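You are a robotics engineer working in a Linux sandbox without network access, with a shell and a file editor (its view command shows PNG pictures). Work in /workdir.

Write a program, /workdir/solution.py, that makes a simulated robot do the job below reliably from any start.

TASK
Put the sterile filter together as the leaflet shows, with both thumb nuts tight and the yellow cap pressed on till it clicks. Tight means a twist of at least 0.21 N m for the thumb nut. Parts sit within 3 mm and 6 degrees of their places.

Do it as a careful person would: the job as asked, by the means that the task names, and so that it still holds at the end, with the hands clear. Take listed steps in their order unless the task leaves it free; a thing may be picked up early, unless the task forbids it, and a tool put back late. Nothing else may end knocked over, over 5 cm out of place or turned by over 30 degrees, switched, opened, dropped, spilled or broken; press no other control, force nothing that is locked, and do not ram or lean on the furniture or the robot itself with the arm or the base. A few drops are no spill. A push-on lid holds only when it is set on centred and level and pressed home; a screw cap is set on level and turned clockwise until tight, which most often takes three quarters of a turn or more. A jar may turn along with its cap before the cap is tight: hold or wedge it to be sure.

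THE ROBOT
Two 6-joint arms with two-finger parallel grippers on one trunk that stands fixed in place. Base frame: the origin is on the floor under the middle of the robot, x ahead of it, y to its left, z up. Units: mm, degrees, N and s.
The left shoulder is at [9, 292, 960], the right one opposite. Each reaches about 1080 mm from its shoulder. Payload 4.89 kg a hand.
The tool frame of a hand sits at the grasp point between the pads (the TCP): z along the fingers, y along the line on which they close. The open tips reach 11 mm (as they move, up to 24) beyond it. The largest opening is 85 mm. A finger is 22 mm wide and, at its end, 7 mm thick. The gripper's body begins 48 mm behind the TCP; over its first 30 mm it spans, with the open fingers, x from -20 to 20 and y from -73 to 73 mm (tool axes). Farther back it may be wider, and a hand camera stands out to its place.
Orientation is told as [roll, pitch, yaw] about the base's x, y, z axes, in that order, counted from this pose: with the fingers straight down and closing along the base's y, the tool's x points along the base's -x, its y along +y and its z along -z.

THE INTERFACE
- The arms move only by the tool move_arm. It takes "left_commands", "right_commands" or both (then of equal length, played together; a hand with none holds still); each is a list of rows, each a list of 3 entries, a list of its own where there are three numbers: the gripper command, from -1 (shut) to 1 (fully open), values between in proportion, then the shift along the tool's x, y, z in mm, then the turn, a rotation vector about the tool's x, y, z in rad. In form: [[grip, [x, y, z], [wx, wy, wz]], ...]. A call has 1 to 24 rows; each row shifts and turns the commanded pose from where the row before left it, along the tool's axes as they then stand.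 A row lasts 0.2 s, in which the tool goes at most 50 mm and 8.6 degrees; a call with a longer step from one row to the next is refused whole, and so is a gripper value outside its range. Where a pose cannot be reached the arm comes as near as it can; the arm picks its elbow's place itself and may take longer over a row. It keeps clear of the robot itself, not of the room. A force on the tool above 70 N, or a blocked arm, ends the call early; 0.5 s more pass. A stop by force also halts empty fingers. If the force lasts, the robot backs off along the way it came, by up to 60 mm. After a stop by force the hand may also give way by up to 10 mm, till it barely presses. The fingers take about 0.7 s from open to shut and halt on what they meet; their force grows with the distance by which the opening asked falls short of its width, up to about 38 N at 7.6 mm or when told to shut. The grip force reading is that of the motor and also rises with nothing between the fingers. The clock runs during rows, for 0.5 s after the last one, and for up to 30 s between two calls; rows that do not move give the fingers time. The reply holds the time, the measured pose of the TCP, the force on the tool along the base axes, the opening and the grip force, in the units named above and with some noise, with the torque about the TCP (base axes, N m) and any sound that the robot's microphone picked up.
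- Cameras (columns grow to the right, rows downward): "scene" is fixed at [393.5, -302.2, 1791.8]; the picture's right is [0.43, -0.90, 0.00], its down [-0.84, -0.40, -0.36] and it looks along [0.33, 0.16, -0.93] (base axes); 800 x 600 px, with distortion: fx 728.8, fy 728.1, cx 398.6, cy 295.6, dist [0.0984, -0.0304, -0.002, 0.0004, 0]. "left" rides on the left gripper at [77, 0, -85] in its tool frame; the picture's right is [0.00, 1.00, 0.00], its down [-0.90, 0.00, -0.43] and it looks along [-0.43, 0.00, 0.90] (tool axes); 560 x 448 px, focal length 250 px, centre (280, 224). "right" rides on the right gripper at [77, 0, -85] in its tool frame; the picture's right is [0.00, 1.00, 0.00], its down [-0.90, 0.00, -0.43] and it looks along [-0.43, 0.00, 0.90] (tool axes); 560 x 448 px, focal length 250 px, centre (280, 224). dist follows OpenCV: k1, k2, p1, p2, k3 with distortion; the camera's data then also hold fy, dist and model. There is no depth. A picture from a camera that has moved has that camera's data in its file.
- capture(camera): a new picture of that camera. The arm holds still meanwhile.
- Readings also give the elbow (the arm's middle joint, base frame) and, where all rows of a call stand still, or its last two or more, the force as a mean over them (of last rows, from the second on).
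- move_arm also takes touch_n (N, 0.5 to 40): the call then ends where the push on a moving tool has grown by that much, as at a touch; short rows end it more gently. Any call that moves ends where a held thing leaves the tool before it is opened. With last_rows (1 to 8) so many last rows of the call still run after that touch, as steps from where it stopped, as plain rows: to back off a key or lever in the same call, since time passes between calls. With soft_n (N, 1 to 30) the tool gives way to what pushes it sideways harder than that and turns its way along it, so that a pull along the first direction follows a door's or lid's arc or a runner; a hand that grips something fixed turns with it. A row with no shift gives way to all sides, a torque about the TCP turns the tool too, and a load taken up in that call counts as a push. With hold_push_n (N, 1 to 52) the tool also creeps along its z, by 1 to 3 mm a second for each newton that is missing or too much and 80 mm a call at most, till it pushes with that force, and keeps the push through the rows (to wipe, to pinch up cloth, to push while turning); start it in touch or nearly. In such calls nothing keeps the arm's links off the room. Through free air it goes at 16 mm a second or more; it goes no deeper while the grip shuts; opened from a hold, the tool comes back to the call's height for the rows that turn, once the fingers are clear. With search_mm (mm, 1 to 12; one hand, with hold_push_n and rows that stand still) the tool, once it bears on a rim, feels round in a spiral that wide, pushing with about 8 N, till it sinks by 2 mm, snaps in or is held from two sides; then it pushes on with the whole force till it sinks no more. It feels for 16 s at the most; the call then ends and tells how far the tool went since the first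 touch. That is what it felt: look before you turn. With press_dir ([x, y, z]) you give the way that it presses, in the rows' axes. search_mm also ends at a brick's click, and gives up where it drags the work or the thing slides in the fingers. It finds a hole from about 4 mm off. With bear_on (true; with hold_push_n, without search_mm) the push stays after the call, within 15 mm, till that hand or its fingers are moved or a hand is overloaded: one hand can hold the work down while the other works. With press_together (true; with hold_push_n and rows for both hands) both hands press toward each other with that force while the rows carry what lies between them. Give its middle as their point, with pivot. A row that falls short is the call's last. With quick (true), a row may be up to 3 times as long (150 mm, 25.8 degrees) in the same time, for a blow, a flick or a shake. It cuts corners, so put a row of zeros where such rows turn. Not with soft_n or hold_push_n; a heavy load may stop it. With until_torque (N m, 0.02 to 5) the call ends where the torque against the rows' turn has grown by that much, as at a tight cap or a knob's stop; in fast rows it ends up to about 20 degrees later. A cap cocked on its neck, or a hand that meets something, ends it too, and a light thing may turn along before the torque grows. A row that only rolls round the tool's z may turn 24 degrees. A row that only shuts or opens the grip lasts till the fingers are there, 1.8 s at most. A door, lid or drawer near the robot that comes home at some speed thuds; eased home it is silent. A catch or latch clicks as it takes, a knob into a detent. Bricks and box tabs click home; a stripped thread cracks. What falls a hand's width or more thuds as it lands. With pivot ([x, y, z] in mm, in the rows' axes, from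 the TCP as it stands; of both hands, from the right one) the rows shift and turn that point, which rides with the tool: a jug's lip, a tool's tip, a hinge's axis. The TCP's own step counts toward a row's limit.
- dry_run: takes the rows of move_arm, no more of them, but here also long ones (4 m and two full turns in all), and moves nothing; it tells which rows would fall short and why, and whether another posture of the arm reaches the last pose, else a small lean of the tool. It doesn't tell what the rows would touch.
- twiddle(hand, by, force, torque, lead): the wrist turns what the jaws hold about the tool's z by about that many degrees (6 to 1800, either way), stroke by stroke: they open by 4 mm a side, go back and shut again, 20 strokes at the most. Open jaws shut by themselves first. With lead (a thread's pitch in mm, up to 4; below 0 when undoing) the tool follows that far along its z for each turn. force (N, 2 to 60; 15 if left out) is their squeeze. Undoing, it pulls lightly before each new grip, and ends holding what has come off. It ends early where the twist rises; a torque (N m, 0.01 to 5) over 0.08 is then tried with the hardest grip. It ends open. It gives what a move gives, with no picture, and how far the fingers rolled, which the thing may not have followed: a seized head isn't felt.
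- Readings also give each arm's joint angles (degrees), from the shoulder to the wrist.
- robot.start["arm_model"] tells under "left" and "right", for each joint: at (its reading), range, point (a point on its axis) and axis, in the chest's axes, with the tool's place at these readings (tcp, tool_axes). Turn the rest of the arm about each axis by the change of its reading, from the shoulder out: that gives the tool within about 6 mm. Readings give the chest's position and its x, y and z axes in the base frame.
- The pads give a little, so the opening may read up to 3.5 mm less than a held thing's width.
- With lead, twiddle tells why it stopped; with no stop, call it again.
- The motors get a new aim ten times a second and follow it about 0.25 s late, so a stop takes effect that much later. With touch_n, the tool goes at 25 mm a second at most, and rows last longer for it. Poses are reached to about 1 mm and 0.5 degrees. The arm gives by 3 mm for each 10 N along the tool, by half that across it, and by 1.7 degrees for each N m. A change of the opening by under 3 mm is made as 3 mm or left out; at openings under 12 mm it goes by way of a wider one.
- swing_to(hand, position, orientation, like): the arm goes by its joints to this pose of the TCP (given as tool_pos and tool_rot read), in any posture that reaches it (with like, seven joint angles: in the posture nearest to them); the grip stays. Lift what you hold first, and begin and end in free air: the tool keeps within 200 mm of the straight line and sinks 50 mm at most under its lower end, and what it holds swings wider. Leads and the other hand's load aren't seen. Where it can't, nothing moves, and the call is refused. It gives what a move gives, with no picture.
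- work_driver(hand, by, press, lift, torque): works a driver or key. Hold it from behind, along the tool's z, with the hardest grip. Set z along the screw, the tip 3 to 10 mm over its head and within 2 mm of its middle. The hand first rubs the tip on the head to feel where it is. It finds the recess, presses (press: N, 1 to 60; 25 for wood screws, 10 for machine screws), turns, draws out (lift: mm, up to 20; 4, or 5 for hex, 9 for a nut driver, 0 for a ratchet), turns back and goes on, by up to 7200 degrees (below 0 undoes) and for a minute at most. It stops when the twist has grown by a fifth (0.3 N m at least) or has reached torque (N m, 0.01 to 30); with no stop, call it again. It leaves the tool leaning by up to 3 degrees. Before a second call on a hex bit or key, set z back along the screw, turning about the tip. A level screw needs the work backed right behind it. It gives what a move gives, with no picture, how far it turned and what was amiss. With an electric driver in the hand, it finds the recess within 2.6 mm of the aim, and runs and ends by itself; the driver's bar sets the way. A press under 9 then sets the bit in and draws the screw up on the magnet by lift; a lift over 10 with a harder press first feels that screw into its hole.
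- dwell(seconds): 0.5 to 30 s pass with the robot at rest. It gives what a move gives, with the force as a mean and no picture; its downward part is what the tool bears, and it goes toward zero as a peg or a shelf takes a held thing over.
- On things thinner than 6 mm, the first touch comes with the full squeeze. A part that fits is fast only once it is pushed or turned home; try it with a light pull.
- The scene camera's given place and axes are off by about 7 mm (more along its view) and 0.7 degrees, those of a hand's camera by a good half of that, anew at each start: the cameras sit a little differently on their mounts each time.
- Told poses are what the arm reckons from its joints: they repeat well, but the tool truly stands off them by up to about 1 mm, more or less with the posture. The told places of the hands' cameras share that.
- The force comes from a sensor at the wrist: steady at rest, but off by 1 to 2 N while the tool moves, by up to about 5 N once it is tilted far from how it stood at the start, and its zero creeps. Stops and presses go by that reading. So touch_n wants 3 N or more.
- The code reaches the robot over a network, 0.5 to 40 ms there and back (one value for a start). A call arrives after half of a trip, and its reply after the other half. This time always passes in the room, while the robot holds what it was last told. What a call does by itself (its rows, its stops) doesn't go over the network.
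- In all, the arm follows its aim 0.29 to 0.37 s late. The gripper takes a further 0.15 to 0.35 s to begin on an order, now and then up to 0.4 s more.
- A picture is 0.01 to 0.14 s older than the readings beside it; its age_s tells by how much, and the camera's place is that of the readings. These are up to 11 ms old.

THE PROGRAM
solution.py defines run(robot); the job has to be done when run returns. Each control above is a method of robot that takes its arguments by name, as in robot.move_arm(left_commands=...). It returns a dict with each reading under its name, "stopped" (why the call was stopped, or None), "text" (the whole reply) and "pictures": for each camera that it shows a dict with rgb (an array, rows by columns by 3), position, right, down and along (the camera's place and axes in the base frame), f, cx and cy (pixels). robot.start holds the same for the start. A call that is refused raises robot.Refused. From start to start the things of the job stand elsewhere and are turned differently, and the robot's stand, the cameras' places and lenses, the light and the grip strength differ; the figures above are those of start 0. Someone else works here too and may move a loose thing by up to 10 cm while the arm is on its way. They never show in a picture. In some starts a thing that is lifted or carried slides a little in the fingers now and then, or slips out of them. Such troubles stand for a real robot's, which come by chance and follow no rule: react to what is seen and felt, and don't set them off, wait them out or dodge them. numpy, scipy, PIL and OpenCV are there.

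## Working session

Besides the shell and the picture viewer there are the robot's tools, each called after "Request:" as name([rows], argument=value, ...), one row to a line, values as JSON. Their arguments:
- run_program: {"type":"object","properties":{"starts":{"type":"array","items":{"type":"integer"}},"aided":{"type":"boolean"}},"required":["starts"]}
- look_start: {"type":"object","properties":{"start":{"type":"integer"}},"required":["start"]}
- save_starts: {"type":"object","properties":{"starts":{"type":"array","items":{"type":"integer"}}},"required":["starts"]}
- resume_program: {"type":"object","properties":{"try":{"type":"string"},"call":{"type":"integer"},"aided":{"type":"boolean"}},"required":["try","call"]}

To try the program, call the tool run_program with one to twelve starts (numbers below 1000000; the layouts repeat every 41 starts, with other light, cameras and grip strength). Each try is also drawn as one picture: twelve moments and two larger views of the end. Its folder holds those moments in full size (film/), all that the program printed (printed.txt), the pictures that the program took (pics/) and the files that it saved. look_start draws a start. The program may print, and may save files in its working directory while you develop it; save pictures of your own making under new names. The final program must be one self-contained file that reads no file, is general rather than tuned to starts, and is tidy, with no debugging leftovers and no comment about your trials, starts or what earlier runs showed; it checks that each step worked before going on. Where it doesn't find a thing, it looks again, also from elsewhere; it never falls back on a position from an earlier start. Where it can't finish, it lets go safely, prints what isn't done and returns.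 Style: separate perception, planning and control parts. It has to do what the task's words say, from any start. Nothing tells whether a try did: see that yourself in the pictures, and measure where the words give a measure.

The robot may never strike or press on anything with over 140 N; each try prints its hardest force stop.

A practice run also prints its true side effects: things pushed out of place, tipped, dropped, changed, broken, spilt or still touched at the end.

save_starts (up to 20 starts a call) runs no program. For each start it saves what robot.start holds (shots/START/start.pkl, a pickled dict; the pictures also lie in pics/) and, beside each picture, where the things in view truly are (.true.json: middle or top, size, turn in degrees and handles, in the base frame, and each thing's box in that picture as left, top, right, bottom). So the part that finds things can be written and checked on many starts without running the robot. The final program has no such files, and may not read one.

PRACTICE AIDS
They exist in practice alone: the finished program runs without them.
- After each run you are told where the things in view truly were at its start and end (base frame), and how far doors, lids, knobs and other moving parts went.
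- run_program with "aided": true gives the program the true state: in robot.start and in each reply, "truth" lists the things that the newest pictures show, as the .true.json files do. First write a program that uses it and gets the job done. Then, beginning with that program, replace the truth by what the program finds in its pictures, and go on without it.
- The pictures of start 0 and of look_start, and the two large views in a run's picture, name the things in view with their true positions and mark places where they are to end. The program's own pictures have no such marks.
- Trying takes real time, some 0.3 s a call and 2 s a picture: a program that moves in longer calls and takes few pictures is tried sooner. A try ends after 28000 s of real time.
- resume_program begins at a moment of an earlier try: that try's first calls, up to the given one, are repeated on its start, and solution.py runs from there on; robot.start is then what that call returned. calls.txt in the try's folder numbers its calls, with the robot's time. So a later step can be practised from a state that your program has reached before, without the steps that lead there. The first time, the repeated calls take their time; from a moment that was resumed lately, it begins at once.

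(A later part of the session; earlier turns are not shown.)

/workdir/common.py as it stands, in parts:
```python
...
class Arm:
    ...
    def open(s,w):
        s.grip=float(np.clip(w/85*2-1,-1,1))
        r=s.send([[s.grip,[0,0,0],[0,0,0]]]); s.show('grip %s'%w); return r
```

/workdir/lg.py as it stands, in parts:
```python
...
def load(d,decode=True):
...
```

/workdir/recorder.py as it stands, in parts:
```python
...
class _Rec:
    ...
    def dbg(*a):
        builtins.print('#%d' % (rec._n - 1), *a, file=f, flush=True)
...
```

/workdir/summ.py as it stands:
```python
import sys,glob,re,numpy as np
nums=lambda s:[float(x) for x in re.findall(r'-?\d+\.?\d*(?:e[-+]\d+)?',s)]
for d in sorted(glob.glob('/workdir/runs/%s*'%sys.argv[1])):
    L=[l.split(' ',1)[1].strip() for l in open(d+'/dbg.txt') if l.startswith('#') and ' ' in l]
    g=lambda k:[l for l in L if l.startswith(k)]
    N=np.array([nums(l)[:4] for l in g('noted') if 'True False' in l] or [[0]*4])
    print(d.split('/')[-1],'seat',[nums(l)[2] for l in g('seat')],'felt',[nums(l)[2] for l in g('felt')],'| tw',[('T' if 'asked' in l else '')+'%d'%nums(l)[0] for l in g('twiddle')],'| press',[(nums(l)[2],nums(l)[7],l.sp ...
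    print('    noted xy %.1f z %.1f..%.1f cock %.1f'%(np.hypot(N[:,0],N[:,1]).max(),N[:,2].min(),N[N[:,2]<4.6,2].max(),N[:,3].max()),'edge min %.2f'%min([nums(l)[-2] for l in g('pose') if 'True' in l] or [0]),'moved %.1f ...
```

Request:
run_program(starts=[144,145,146,147,148,149,150,151,152,164,165,167], aided=true)

```text
start 144: the program ran to its end; ended at 1002 s after 367 calls; force stops 0; side effects: none; picture: runs/026_start144/film.png
truly, at the start (base frame, mm): filter base middle [866.0, -211.0, 813.0], turned -94.0 degrees; porous support disc middle [781.0, 14.0, 747.0], turned 107.0 degrees; membrane ring middle [769.0, -69.0, 747.0], turned -86.0 degrees; filter barrel middle [875.0, -8.0, 767.0], turned 28.0 degrees; stepped seal middle [946.0, -544.0, 747.0], turned 38.0 degrees; head plate middle [752.0, -191.0, 754.0], turned -93.0 degrees; thumb nut middle [859.0, -340.0, 748.0], turned 35.0 degrees; thumb nut middle [681.0, -264.0, 748.0], turned 16.0 degrees; inlet cap middle [719.0, -393.0, 749.0], turned -122.0 degrees; track shoe middle [545.0, 301.0, 768.0], turned -95.0 degrees; retaining cap middle [440.0, 295.0, 747.0], turned 90.0 degrees; door middle [100.0, -672.0, 999.0], turned to 0.0 degrees (shut 0.0, open 100.0); track shoe middle [544.0, 379.0, 768.0], turned -86.0 degrees
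truly, at the end (base frame, mm): filter base middle [866.0, -211.0, 813.0], turned -94.0 degrees; porous support disc middle [865.0, -211.0, 787.0], turned 34.0 degrees; membrane ring middle [865.0, -211.0, 795.0], turned -1.0 degrees; filter barrel middle [864.0, -211.0, 824.0], turned -4.0 degrees; stepped seal middle [863.0, -211.0, 855.0], turned 39.0 degrees; head plate middle [865.0, -212.0, 877.0], turned -94.0 degrees; thumb nut middle [860.0, -271.0, 881.0], turned 8.0 degrees; thumb nut middle [869.0, -151.0, 881.0], turned -44.0 degrees; inlet cap middle [865.0, -212.0, 889.0], turned -26.0 degrees; pump leaflet middle [769.0, 510.0, 873.0], turned -90.0 degrees
truly, parts that move: door turns from 0 (shut) to 100 (open) degrees: 0 at the start, 0 to 0 on the way, 0 at the end
#54 Trying again: the support disc has slid in the fingers
#134 Trying again: the barrel has slid in the fingers
#366 The filter is assembled.

start 145: the program ran to its end; ended at 1078 s after 405 calls; force stops 0; side effects: none; picture: runs/026_start145/film.png
truly, at the start (base frame, mm): filter base middle [891.0, -159.0, 813.0], turned -174.0 degrees; porous support disc middle [928.0, 27.0, 747.0], turned 2.0 degrees; membrane ring middle [712.0, -61.0, 747.0], turned 62.0 degrees; filter barrel middle [790.0, 30.0, 767.0], turned -86.0 degrees; stepped seal middle [922.0, -314.0, 747.0], turned 34.0 degrees; head plate middle [757.0, -218.0, 754.0], turned -91.0 degrees; thumb nut middle [823.0, -525.0, 748.0], turned 44.0 degrees; thumb nut middle [943.0, -555.0, 748.0], turned -116.0 degrees; inlet cap middle [767.0, -418.0, 749.0], turned 70.0 degrees; track shoe middle [595.0, 301.0, 768.0], turned -95.0 degrees; retaining cap middle [490.0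, 295.0, 747.0], turned 90.0 degrees; door middle [150.0, -672.0, 999.0], turned to 0.0 degrees (shut 0.0, open 100.0)
truly, at the end (base frame, mm): filter base middle [836.0, -167.0, 813.0], turned -172.0 degrees; porous support disc middle [835.0, -165.0, 787.0], turned -4.0 degrees; membrane ring middle [836.0, -165.0, 795.0], turned 51.0 degrees; filter barrel middle [835.0, -165.0, 824.0], turned -106.0 degrees; stepped seal middle [835.0, -165.0, 855.0], turned 13.0 degrees; head plate middle [835.0, -165.0, 877.0], turned 8.0 degrees; thumb nut middle [776.0, -174.0, 881.0], turned 71.0 degrees; thumb nut middle [895.0, -157.0, 881.0], turned -69.0 degrees; inlet cap middle [835.0, -165.0, 888.0], turned 119.0 degrees; track shoe middle [595.0, 301.0, 768.0], turned -95.0 degrees
truly, parts that move: door turns from 0 (shut) to 100 (open) degrees: 0 at the start, 0 to 0 on the way, 0 at the end
#131 Trying again: the barrel is not seen as it was gripped
#224 Trying again: the head plate has slid in the fingers
#404 The filter is assembled.

start 146: the program ran to its end; ended at 915 s after 322 calls; force stops 0; side effects: none; picture: runs/026_start146/film.png
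truly, at the start (base frame, mm): filter base middle [750.0, -293.0, 813.0], turned -83.0 degrees; porous support disc middle [635.0, -109.0, 747.0], turned -137.0 degrees; membrane ring middle [849.0, 48.0, 747.0], turned 40.0 degrees; filter barrel middle [674.0, -6.0, 767.0], turned -144.0 degrees; stepped seal middle [763.0, -454.0, 747.0], turned 0.0 degrees; head plate middle [626.0, -247.0, 754.0], turned -103.0 degrees; thumb nut middle [704.0, -110.0, 748.0], turned -91.0 degrees; thumb nut middle [904.0, -569.0, 748.0], turned -120.0 degrees; inlet cap middle [701.0, -520.0, 749.0], turned -103.0 degrees; track shoe middle [446.0, 251.0, 768.0], turned -95.0 degrees; track shoe middle [444.0, 329.0, 768.0], turned -86.0 degrees
truly, at the end (base frame, mm): filter base middle [750.0, -294.0, 813.0], turned -83.0 degrees; porous support disc middle [749.0, -294.0, 787.0], turned 180.0 degrees; membrane ring middle [749.0, -294.0, 795.0], turned 7.0 degrees; filter barrel middle [748.0, -293.0, 824.0], turned -178.0 degrees; stepped seal middle [749.0, -293.0, 855.0], turned -13.0 degrees; head plate middle [748.0, -294.0, 877.0], turned -83.0 degrees; thumb nut middle [755.0, -353.0, 881.0], turned -93.0 degrees; thumb nut middle [741.0, -234.0, 881.0], turned -159.0 degrees; inlet cap middle [748.0, -294.0, 888.0], turned -157.0 degrees; pump leaflet middle [669.0, 460.0, 873.0], turned -90.0 degrees
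#321 The filter is assembled.

start 147: the program ran to its end; ended at 919 s after 324 calls; force stops 0; side effects: none; picture: runs/026_start147/film.png
truly, at the start (base frame, mm): filter base middle [859.0, -153.0, 813.0], turned -95.0 degrees; porous support disc middle [886.0, 29.0, 747.0], turned -114.0 degrees; membrane ring middle [742.0, 182.0, 747.0], turned 158.0 degrees; filter barrel middle [786.0, 49.0, 767.0], turned -59.0 degrees; stepped seal middle [834.0, -323.0, 747.0], turned -84.0 degrees; head plate middle [735.0, -134.0, 754.0], turned -97.0 degrees; thumb nut middle [964.0, -420.0, 748.0], turned -135.0 degrees; thumb nut middle [727.0, -281.0, 748.0], turned 92.0 degrees; inlet cap middle [826.0, -267.0, 749.0], turned 7.0 degrees; track shoe middle [546.0, 351.0, 768.0], turned -95.0 degrees; retaining cap middle [440.0, 345.0, 747.0], turned 90.0 degrees; track shoe middle [545.0, 429.0, 768.0], turned -86.0 degrees; star nut middle [460.0, 415.0, 748.0], turned 90.0 degrees; star nut middle [388.0, 415.0, 748.0], turned 90.0 degrees
truly, at the end (base frame, mm): filter base middle [859.0, -153.0, 813.0], turned -96.0 degrees; porous support disc middle [858.0, -152.0, 787.0], turned -86.0 degrees; membrane ring middle [858.0, -152.0, 795.0], turned -168.0 degrees; filter barrel middle [858.0, -152.0, 824.0], turned -25.0 degrees; stepped seal middle [857.0, -152.0, 855.0], turned -61.0 degrees; head plate middle [858.0, -153.0, 877.0], turned -96.0 degrees; thumb nut middle [852.0, -212.0, 881.0], turned -169.0 degrees; thumb nut middle [864.0, -93.0, 881.0], turned 109.0 degrees; inlet cap middle [858.0, -152.0, 889.0], turned 61.0 degrees; track shoe middle [546.0, 351.0, 768.0], turned -95.0 degrees; retaining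 cap middle [440.0, 345.0, 747.0], turned 90.0 degrees; track shoe middle [545.0, 429.0, 768.0], turned -86.0 degrees; star nut middle [460.0, 415.0, 748.0], turned 90.0 degrees; pump drive middle [515.0, 560.0, 811.0], turned -90.0 degrees
#323 The filter is assembled.

start 148: the program ran to its end; ended at 1071 s after 371 calls; force stops 0; side effects: none; picture: runs/026_start148/film.png
truly, at the start (base frame, mm): filter base middle [904.0, -113.0, 813.0], turned -93.0 degrees; porous support disc middle [872.0, 97.0, 747.0], turned 11.0 degrees; membrane ring middle [786.0, -16.0, 747.0], turned -165.0 degrees; filter barrel middle [962.0, 82.0, 767.0], turned 55.0 degrees; stepped seal middle [865.0, -309.0, 747.0], turned -101.0 degrees; head plate middle [790.0, -160.0, 754.0], turned -87.0 degrees; thumb nut middle [807.0, -488.0, 748.0], turned 133.0 degrees; thumb nut middle [758.0, -306.0, 748.0], turned 57.0 degrees; inlet cap middle [915.0, -372.0, 749.0], turned 22.0 degrees; track shoe middle [596.0, 351.0, 768.0], turned -95.0 degrees; retaining cap middle [490.0, 345.0, 747.0], turned 90.0 degrees; track shoe middle [595.0, 429.0, 768.0], turned -86.0 degrees; star nut middle [510.0, 415.0, 748.0], turned 90.0 degrees
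truly, at the end (base frame, mm): filter base middle [860.0, -143.0, 813.0], turned -97.0 degrees; membrane ring middle [859.0, -143.0, 795.0], turned -132.0 degrees; filter barrel middle [859.0, -143.0, 824.0], turned 88.0 degrees; stepped seal middle [859.0, -143.0, 855.0], turned -88.0 degrees; head plate middle [859.0, -143.0, 877.0], turned 83.0 degrees; thumb nut middle [865.0, -83.0, 881.0], turned 93.0 degrees; thumb nut middle [851.0, -202.0, 881.0], turned 44.0 degrees; inlet cap middle [859.0, -143.0, 888.0], turned 15.0 degrees; retaining cap middle [490.0, 345.0, 747.0], turned 90.0 degrees; track shoe middle [596.0, 351.0, 768.0], turned -95.0 degrees; star nut middle [510.0, 415.0, 748.0], turned 90.0 degrees; track shoe middle [595.0, 429.0, 768.0], turned -86.0 degrees; pump drive middle [565.0, 560.0, 811.0], turned -90.0 degrees
#370 The filter is assembled.

start 149: the program ran to its end; ended at 925 s after 316 calls; force stops 0; side effects: none; picture: runs/026_start149/film.png
truly, at the start (base frame, mm): filter base middle [858.0, -197.0, 813.0], turned -98.0 degrees; porous support disc middle [744.0, -63.0, 747.0], turned 175.0 degrees; membrane ring middle [856.0, 116.0, 747.0], turned -85.0 degrees; filter barrel middle [999.0, 73.0, 767.0], turned 110.0 degrees; stepped seal middle [766.0, -511.0, 747.0], turned 130.0 degrees; head plate middle [747.0, -210.0, 754.0], turned 88.0 degrees; thumb nut middle [872.0, -332.0, 748.0], turned -112.0 degrees; thumb nut middle [738.0, -389.0, 748.0], turned -178.0 degrees; inlet cap middle [887.0, -380.0, 749.0], turned -91.0 degrees; track shoe middle [546.0, 301.0, 768.0], turned -95.0 degrees; retaining cap middle [440.0, 295.0, 747.0], turned 90.0 degrees; track shoe middle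 [545.0, 379.0, 768.0], turned -86.0 degrees; star nut middle [460.0, 365.0, 748.0], turned 90.0 degrees
truly, at the end (base frame, mm): filter base middle [858.0, -197.0, 813.0], turned -98.0 degrees; membrane ring middle [857.0, -197.0, 795.0], turned -164.0 degrees; filter barrel middle [856.0, -197.0, 824.0], turned 143.0 degrees; stepped seal middle [856.0, -196.0, 855.0], turned 143.0 degrees; head plate middle [856.0, -197.0, 877.0], turned 82.0 degrees; thumb nut middle [865.0, -137.0, 881.0], turned -155.0 degrees; thumb nut middle [848.0, -256.0, 881.0], turned 158.0 degrees; inlet cap middle [856.0, -197.0, 888.0], turned -78.0 degrees; track shoe middle [546.0, 301.0, 768.0], turned -95.0 degrees; pump leaflet middle [769.0, 510.0, 873.0], turned -90.0 degrees
#315 The filter is assembled.

start 150: the program ran to its end; ended at 892 s after 309 calls; force stops 0; side effects: none; picture: runs/026_start150/film.png
truly, at the start (base frame, mm): filter base middle [763.0, -196.0, 813.0], turned -100.0 degrees; porous support disc middle [654.0, -311.0, 747.0], turned 91.0 degrees; membrane ring middle [704.0, 122.0, 747.0], turned 65.0 degrees; filter barrel middle [687.0, 11.0, 767.0], turned 172.0 degrees; stepped seal middle [821.0, -466.0, 747.0], turned 74.0 degrees; head plate middle [615.0, -166.0, 754.0], turned -90.0 degrees; thumb nut middle [657.0, -377.0, 748.0], turned -15.0 degrees; thumb nut middle [728.0, -418.0, 748.0], turned -161.0 degrees; inlet cap middle [716.0, -513.0, 749.0], turned 9.0 degrees
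truly, at the end (base frame, mm): filter base middle [763.0, -196.0, 813.0], turned -100.0 degrees; porous support disc middle [762.0, -195.0, 787.0], turned 112.0 degrees; membrane ring middle [762.0, -195.0, 795.0], turned -25.0 degrees; filter barrel middle [761.0, -196.0, 824.0], turned -161.0 degrees; stepped seal middle [762.0, -195.0, 855.0], turned 98.0 degrees; head plate middle [761.0, -196.0, 877.0], turned -100.0 degrees; thumb nut middle [771.0, -137.0, 881.0], turned -18.0 degrees; thumb nut middle [751.0, -255.0, 881.0], turned 163.0 degrees; inlet cap middle [761.0, -196.0, 888.0], turned 19.0 degrees; pump leaflet middle [669.0, 560.0, 873.0], turned -90.0 degrees
#308 The filter is assembled.

start 151: the program ran to its end; ended at 933 s after 326 calls; force stops 0; side effects: none; picture: runs/026_start151/film.png
truly, at the start (base frame, mm): filter base middle [867.0, -122.0, 813.0], turned -83.0 degrees; porous support disc middle [825.0, 42.0, 747.0], turned 49.0 degrees; membrane ring middle [742.0, -24.0, 747.0], turned 102.0 degrees; filter barrel middle [718.0, 155.0, 767.0], turned -58.0 degrees; stepped seal middle [835.0, -330.0, 747.0], turned -92.0 degrees; head plate middle [738.0, -232.0, 754.0], turned -80.0 degrees; thumb nut middle [780.0, -457.0, 748.0], turned 24.0 degrees; thumb nut middle [758.0, -345.0, 748.0], turned 176.0 degrees; inlet cap middle [700.0, -404.0, 749.0], turned -63.0 degrees; door middle [100.0, -622.0, 999.0], turned to 0.0 degrees (shut 0.0, open 100.0)
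truly, at the end (base frame, mm): filter base middle [867.0, -122.0, 813.0], turned -84.0 degrees; porous support disc middle [866.0, -123.0, 787.0], turned -15.0 degrees; membrane ring middle [866.0, -123.0, 795.0], turned 39.0 degrees; filter barrel middle [866.0, -123.0, 824.0], turned -101.0 degrees; stepped seal middle [865.0, -122.0, 855.0], turned -97.0 degrees; head plate middle [865.0, -122.0, 877.0], turned -84.0 degrees; thumb nut middle [859.0, -63.0, 881.0], turned -19.0 degrees; thumb nut middle [872.0, -182.0, 881.0], turned 130.0 degrees; inlet cap middle [865.0, -122.0, 888.0], turned -77.0 degrees
truly, parts that move: door turns from 0 (shut) to 100 (open) degrees: 0 at the start, 0 to 0 on the way, 0 at the end
#325 The filter is assembled.

start 152: the program ran to its end; ended at 862 s after 296 calls; force stops 0; side effects: none; picture: runs/026_start152/film.png
truly, at the start (base frame, mm): filter base middle [754.0, -182.0, 813.0], turned -102.0 degrees; porous support disc middle [672.0, 112.0, 747.0], turned 42.0 degrees; membrane ring middle [648.0, -12.0, 747.0], turned -77.0 degrees; filter barrel middle [762.0, 96.0, 767.0], turned 62.0 degrees; stepped seal middle [695.0, -456.0, 747.0], turned -84.0 degrees; head plate middle [619.0, -161.0, 754.0], turned 109.0 degrees; thumb nut middle [807.0, -382.0, 748.0], turned 46.0 degrees; thumb nut middle [606.0, -303.0, 748.0], turned -81.0 degrees; inlet cap middle [686.0, -329.0, 749.0], turned 113.0 degrees
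truly, at the end (base frame, mm): filter base middle [754.0, -182.0, 813.0], turned -102.0 degrees; porous support disc middle [753.0, -181.0, 787.0], turned 71.0 degrees; membrane ring middle [754.0, -181.0, 795.0], turned -49.0 degrees; filter barrel middle [753.0, -181.0, 824.0], turned 90.0 degrees; stepped seal middle [752.0, -181.0, 855.0], turned -76.0 degrees; head plate middle [753.0, -182.0, 877.0], turned 78.0 degrees; thumb nut middle [740.0, -240.0, 881.0], turned 27.0 degrees; thumb nut middle [765.0, -123.0, 881.0], turned -87.0 degrees; inlet cap middle [753.0, -182.0, 888.0], turned 141.0 degrees; track shoe middle [446.0, 351.0, 768.0], turned -95.0 degrees; track shoe middle [445.0, 429.0, 768.0], turned -86.0 degrees; retaining cap middle [340.0, 345.0, 747.0], turned 90.0 degrees; star nut middle [360.0, 415.0, 748.0], turned 90.0 degrees; pump drive middle [415.0, 560.0, 811.0], turned -90.0 degrees; pump leaflet middle [669.0, 560.0, 873.0], turned -90.0 degrees
#295 The filter is assembled.

start 164: the program ran to its end; ended at 941 s after 335 calls; force stops 0; side effects: none; picture: runs/026_start164/film.png
truly, at the start (base frame, mm): filter base middle [750.0, -195.0, 813.0], turned -95.0 degrees; porous support disc middle [777.0, 37.0, 747.0], turned -62.0 degrees; membrane ring middle [631.0, 67.0, 747.0], turned -129.0 degrees; filter barrel middle [761.0, 167.0, 767.0], turned 11.0 degrees; stepped seal middle [944.0, -441.0, 747.0], turned -161.0 degrees; head plate middle [614.0, -141.0, 754.0], turned -89.0 degrees; thumb nut middle [696.0, -427.0, 748.0], turned 40.0 degrees; thumb nut middle [716.0, -349.0, 748.0], turned 166.0 degrees; inlet cap middle [796.0, -432.0, 749.0], turned 143.0 degrees; track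 shoe middle [445.0, 351.0, 768.0], turned -95.0 degrees
truly, at the end (base frame, mm): filter base middle [750.0, -196.0, 813.0], turned -95.0 degrees; porous support disc middle [748.0, -195.0, 787.0], turned -27.0 degrees; membrane ring middle [749.0, -195.0, 795.0], turned -58.0 degrees; filter barrel middle [749.0, -196.0, 824.0], turned -34.0 degrees; stepped seal middle [749.0, -196.0, 855.0], turned -155.0 degrees; head plate middle [749.0, -195.0, 877.0], turned -95.0 degrees; thumb nut middle [754.0, -136.0, 881.0], turned -12.0 degrees; thumb nut middle [744.0, -255.0, 881.0], turned 141.0 degrees; inlet cap middle [749.0, -195.0, 888.0], turned 159.0 degrees; track shoe middle [445.0, 351.0, 768.0], turned -95.0 degrees; pump leaflet middle [668.0, 560.0, 873.0], turned -90.0 degrees
#334 The filter is assembled.

start 165: the program ran to its end; ended at 964 s after 348 calls; force stops 0; side effects: none; picture: runs/026_start165/film.png
truly, at the start (base frame, mm): filter base middle [881.0, -307.0, 813.0], turned -65.0 degrees; porous support disc middle [788.0, 117.0, 747.0], turned 58.0 degrees; membrane ring middle [928.0, -16.0, 747.0], turned -179.0 degrees; filter barrel middle [909.0, 136.0, 767.0], turned -34.0 degrees; stepped seal middle [750.0, -347.0, 747.0], turned -96.0 degrees; head plate middle [784.0, -114.0, 754.0], turned 88.0 degrees; thumb nut middle [910.0, -472.0, 748.0], turned 140.0 degrees; thumb nut middle [785.0, -443.0, 748.0], turned -44.0 degrees; inlet cap middle [750.0, -233.0, 749.0], turned -5.0 degrees; door middle [150.0, -622.0, 999.0], turned to 0.0 degrees (shut 0.0, open 100.0)
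truly, at the end (base frame, mm): filter base middle [881.0, -307.0, 813.0], turned -65.0 degrees; membrane ring middle [880.0, -308.0, 795.0], turned 166.0 degrees; filter barrel middle [879.0, -308.0, 824.0], turned -49.0 degrees; stepped seal middle [879.0, -307.0, 855.0], turned -101.0 degrees; head plate middle [880.0, -308.0, 877.0], turned 115.0 degrees; thumb nut middle [905.0, -362.0, 881.0], turned 145.0 degrees; thumb nut middle [854.0, -253.0, 881.0], turned -40.0 degrees; inlet cap middle [880.0, -308.0, 888.0], turned -92.0 degrees
truly, parts that move: door turns from 0 (shut) to 100 (open) degrees: 0 at the start, 0 to 0 on the way, 0 at the end
#347 The filter is assembled.

start 167: the program ran to its end; ended at 947 s after 346 calls; force stops 0; side effects: none; picture: runs/026_start167/film.png
truly, at the start (base frame, mm): filter base middle [793.0, -59.0, 813.0], turned 93.0 degrees; porous support disc middle [684.0, 170.0, 747.0], turned -17.0 degrees; membrane ring middle [673.0, 27.0, 747.0], turned -32.0 degrees; filter barrel middle [826.0, 77.0, 767.0], turned -170.0 degrees; stepped seal middle [800.0, -337.0, 747.0], turned -72.0 degrees; head plate middle [684.0, -236.0, 754.0], turned 103.0 degrees; thumb nut middle [971.0, -456.0, 748.0], turned -59.0 degrees; thumb nut middle [702.0, -424.0, 748.0], turned 177.0 degrees; inlet cap middle [852.0, -229.0, 749.0], turned -52.0 degrees; track shoe middle [496.0, 351.0, 768.0], turned -95.0 degrees
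truly, at the end (base frame, mm): filter base middle [793.0, -59.0, 813.0], turned 93.0 degrees; porous support disc middle [795.0, -58.0, 787.0], turned 56.0 degrees; membrane ring middle [795.0, -58.0, 795.0], turned -98.0 degrees; filter barrel middle [796.0, -59.0, 824.0], turned 178.0 degrees; stepped seal middle [795.0, -58.0, 855.0], turned -79.0 degrees; head plate middle [795.0, -58.0, 877.0], turned 93.0 degrees; thumb nut middle [791.0, 1.0, 881.0], turned -114.0 degrees; thumb nut middle [798.0, -118.0, 881.0], turned 161.0 degrees; inlet cap middle [795.0, -58.0, 888.0], turned -29.0 degrees; pump leaflet middle [719.0, 560.0, 873.0], turned -90.0 degrees
#345 The filter is assembled.
```

View /workdir/runs/026_start145/film.png

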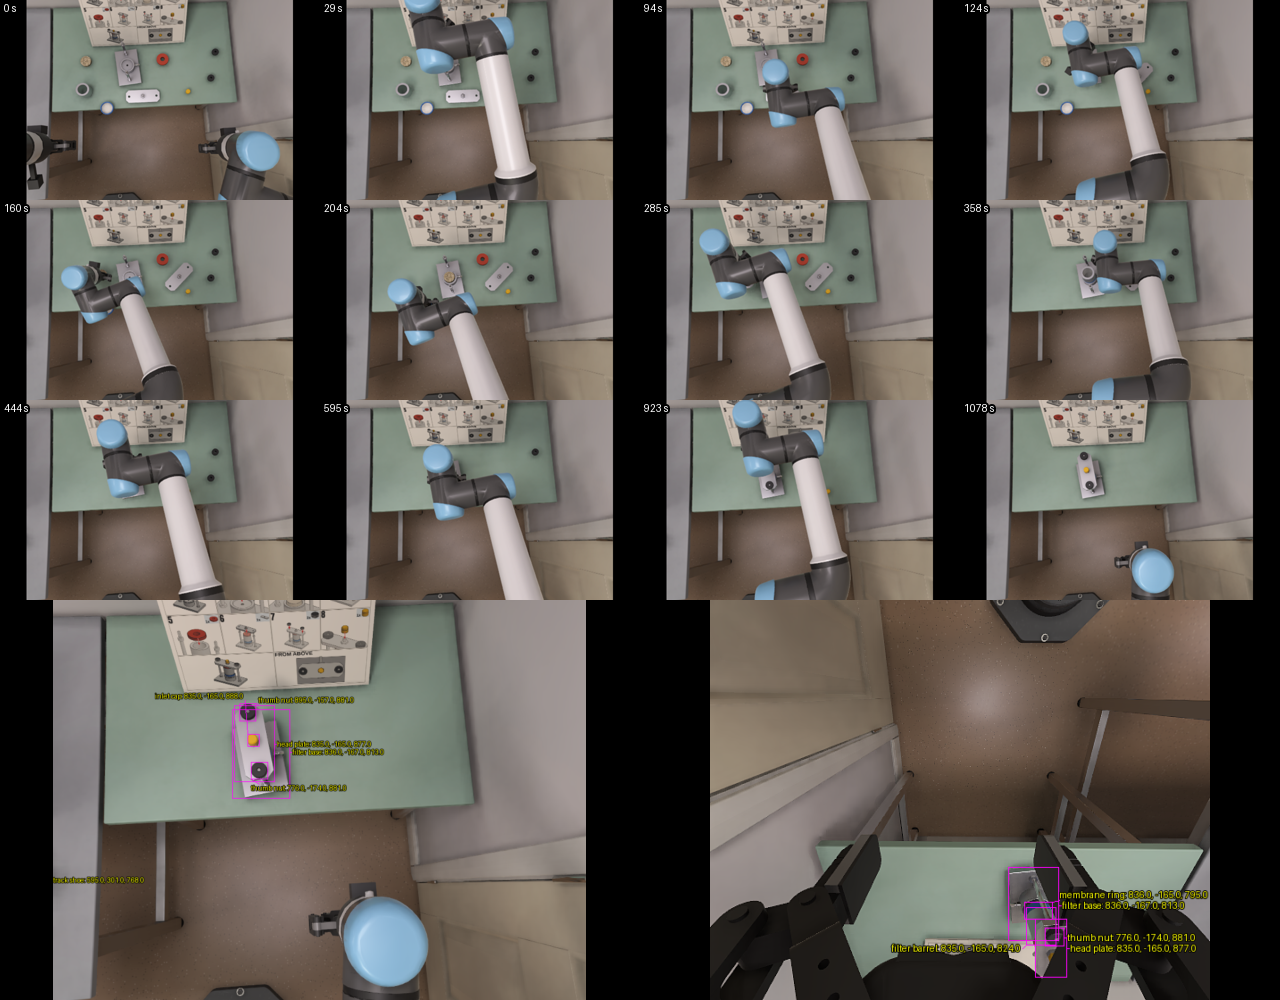

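```bash
cd /workdir && cp -r src bak/src_1100; python summ.py 026 | cut -c1-260 | grep -v "^    "; grep -h "twiddle" runs/02[456]*/dbg.txt | sed 's/#[0-9]* //; s/[-0-9.]* \[.*//' | sort | uniq -c
```

```text
026_start144 seat [0.4, 0.1, -0.2, -0.1, -0.4, 0.0, -0.1, -0.9] felt [] | tw ['900', '900', 'T375', '900', '900', 'T365', 'T0'] | press [(0.03, 4.8, ' snap')]
026_start145 seat [-0.1, 0.1, -0.2, -0.8, -0.94, 5.0, 0.2, -0.8] felt [-0.1] | tw ['900', '900', 'T365', '900', '900', 'T364', 'T0'] | press [(-0.98, 4.7, ' snap')]
026_start146 seat [0.4, 0.2, 0.2, -1.5, 4.0, -0.8, -0.5, -0.9] felt [-0.8] | tw ['900', '900', 'T364', '900', '900', 'T380', 'T191'] | press [(-1.26, 4.9, ' snap')]
026_start147 seat [1.0, 0.2, 0.2, 0.2, -0.2, -0.0, 0.2, -0.6] felt [] | tw ['900', '900', 'T375', '900', '900', 'T365', 'T0'] | press [(0.02, 6.2, ' snap')]
026_start148 seat [0.9, -0.1, -0.1, -1.4, -0.1, -0.0, 4.8, -0.7] felt [-0.6] | tw ['900', '900', 'T375', '900', '900', 'T391', 'T151'] | press [(-1.1, 7.7, ' snap')]
026_start149 seat [0.2, 0.1, 0.0, -0.9, -0.7, 4.9, 0.3, -0.6] felt [-0.1] | tw ['900', '900', 'T376', '900', '900', 'T366', 'T8'] | press [(-1.58, 5.3, ' snap')]
026_start150 seat [0.8, 0.2, 0.4, 0.4, 23.5, 5.0, -0.2, -0.7] felt [-0.4, -0.7] | tw ['900', '900', 'T378', '900', '900', 'T368', 'T0'] | press [(-0.83, 4.6, ' snap')]
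026_start151 seat [0.2, 0.3, 0.3, -1.1, 3.6, -0.0, -0.1, -0.8] felt [-0.9] | tw ['900', '900', 'T366', '900', '900', 'T366', 'T0'] | press [(-2.16, 6.5, ' snap')]
026_start152 seat [0.1, -0.1, -0.1, -0.8, -0.1, -0.2, 0.4, -0.9] felt [] | tw ['900', '900', 'T376', '900', '900', 'T366', 'T16'] | press [(-2.58, 4.4, ' snap')]
026_start164 seat [0.2, 0.0, -0.3, -1.0, -0.3, -0.1, 0.3, -1.0] felt [] | tw ['900', '900', 'T375', '900', '900', 'T365', 'T26'] | press [(-1.79, 5.3, ' snap')]
026_start165 seat [0.3, -0.3, -0.2, -0.7, -0.2, -0.2, -0.5, 7.0] felt [-1.0] | tw ['900', '900', 'T361', '900', '900', 'T377', 'T0'] | press [(-1.64, 5.1, ' snap')]
026_start167 seat [0.5, 0.1, 0.1, -1.9, 3.1, 0.2, 0.2, -0.8] felt [-0.8] | tw ['900', '900', 'T367', '900', '900', 'T383', 'T0'] | press [(-1.77, 4.0, ' snap')]
    146 twiddle None 
    108 twiddle the twist at the wrist rose to the torque asked for 
```

```bash
cd /workdir && cat > tmp/t41.py <<'E'
import sys,glob; sys.path.insert(0,'/workdir'); import lg, numpy as np
for d in sys.argv[1:]:
    L=lg.load('/workdir/runs/'+d,False); print(d,[l.split()[-1] for l in open('/workdir/runs/'+d+'/dbg.txt') if 'gripped r' in l][:2])
    for e in L:
        if e[1]=='twiddle':
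            r=e[3]; T=lambda k:[(q['centre'][1:],q['yaw']) for q in L[k][3].get('truth') or [] if q['name'] in('thumb nut','filter base')]
            if r['stopped']: print(e[0],e[2]['torque'],r.get('fingers rolled'),{k:v for k,v in r.items() if 'twist' in k or 'heard' in k},T(e[0]-1),'->',T(e[0]+2))
    print(r['text'][-420:])
E
python tmp/t41.py 026_start146 026_start148 026_start147 | cut -c1-330
```

```text
026_start146 ['21.9', '21.6']
214 0.32 364.0 {} [([-294.0, 813.0], -83.0), ([-353.0, 882.0], -74.0), ([-569.0, 748.0], -120.0)] -> [([-294.0, 813.0], -83.0), ([-353.0, 881.0], -96.0), ([-569.0, 748.0], -120.0)]
268 0.32 380.0 {} [([-294.0, 813.0], -83.0), ([-353.0, 881.0], -95.0), ([-234.0, 882.0], -135.0)] -> [([-294.0, 813.0], -83.0), ([-353.0, 881.0], -95.0), ([-234.0, 881.0], -159.0)]
277 0.32 191.0 {} [([-294.0, 813.0], -83.0), ([-353.0, 881.0], -95.0), ([-234.0, 881.0], -159.0)] -> [([-294.0, 813.0], -83.0), ([-353.0, 881.0], -93.0), ([-234.0, 881.0], -159.0)]
 -0.4, 0.3]
right_mean force: [-0.34, -0.52, 0.29]
right_torque: [0.08, -0.04, -0.03]
right_width: 45.5
right_grasp_force: 0.0
right_joint angles: [-5.4, 33.2, 0.0, 82.9, 116.4, 90.4, 13.0]
right_elbow: [291.8, -434.8, 1316.0]
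chest position: [-0.1, -0.1, 960.1]
chest axes: [[1.0, 0.0, 0.0], [0.0, 1.0, 0.0], [0.0, 0.0, 1.0]]
fingers rolled: 191.0
strokes: 5
stopped: the twist at the wrist rose to the torque asked for
026_start148 ['21.5', '18.4']
266 0.32 375.0 {} [([-143.0, 813.0], -97.0), ([-488.0, 748.0], 133.0), ([-202.0, 882.0], 75.0)] -> [([-143.0, 813.0], -97.0), ([-488.0, 748.0], 133.0), ([-202.0, 881.0], 45.0)]
320 0.32 391.0 {} [([-143.0, 813.0], -97.0), ([-83.0, 882.0], 119.0), ([-202.0, 881.0], 45.0)] -> [([-143.0, 813.0], -97.0), ([-83.0, 881.0], 93.0), ([-202.0, 881.0], 45.0)]
331 0.32 151.0 {} [([-143.0, 813.0], -97.0), ([-83.0, 881.0], 93.0), ([-202.0, 881.0], 45.0)] -> [([-143.0, 813.0], -97.0), ([-83.0, 881.0], 93.0), ([-202.0, 881.0], 44.0)]
1, -0.6, 1.2]
right_mean force: [-0.05, -0.49, 1.12]
right_torque: [0.09, 0.0, -0.02]
right_width: 44.8
right_grasp_force: 0.1
right_joint angles: [6.1, 50.5, 0.0, 52.4, 103.1, 90.1, -20.5]
right_elbow: [385.0, -378.2, 1231.0]
chest position: [-0.1, -0.0, 959.8]
chest axes: [[1.0, 0.0, 0.0], [0.0, 1.0, 0.0], [0.0, 0.0, 1.0]]
fingers rolled: 151.0
strokes: 4
stopped: the twist at the wrist rose to the torque asked for
026_start147 ['20.5', '20.1']
221 0.32 375.0 {} [([-153.0, 813.0], -96.0), ([-213.0, 882.0], -137.0), ([-281.0, 748.0], 92.0)] -> [([-153.0, 813.0], -96.0), ([-213.0, 881.0], -168.0), ([-281.0, 748.0], 92.0)]
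261 0.32 365.0 {} [([-153.0, 813.0], -96.0), ([-212.0, 881.0], -168.0), ([-93.0, 882.0], 136.0)] -> [([-153.0, 813.0], -96.0), ([-212.0, 881.0], -168.0), ([-93.0, 881.0], 109.0)]
270 0.32 0.0 {} [([-153.0, 813.0], -96.0), ([-212.0, 881.0], -168.0), ([-93.0, 881.0], 109.0)] -> [([-153.0, 813.0], -96.0), ([-212.0, 881.0], -169.0), ([-93.0, 881.0], 109.0)]
e: [0.2, -0.5, 0.3]
right_mean force: [0.49, -0.19, 0.45]
right_torque: [0.07, 0.01, 0.03]
right_width: 44.4
right_grasp_force: 0.1
right_joint angles: [5.3, 50.1, 0.0, 53.1, 103.2, 90.0, 10.1]
right_elbow: [383.9, -383.1, 1233.1]
chest position: [0.0, 0.1, 959.9]
chest axes: [[1.0, 0.0, 0.0], [0.0, 1.0, 0.0], [0.0, 0.0, 1.0]]
fingers rolled: 0.0
strokes: 2
stopped: the twist at the wrist rose to the torque asked for
```

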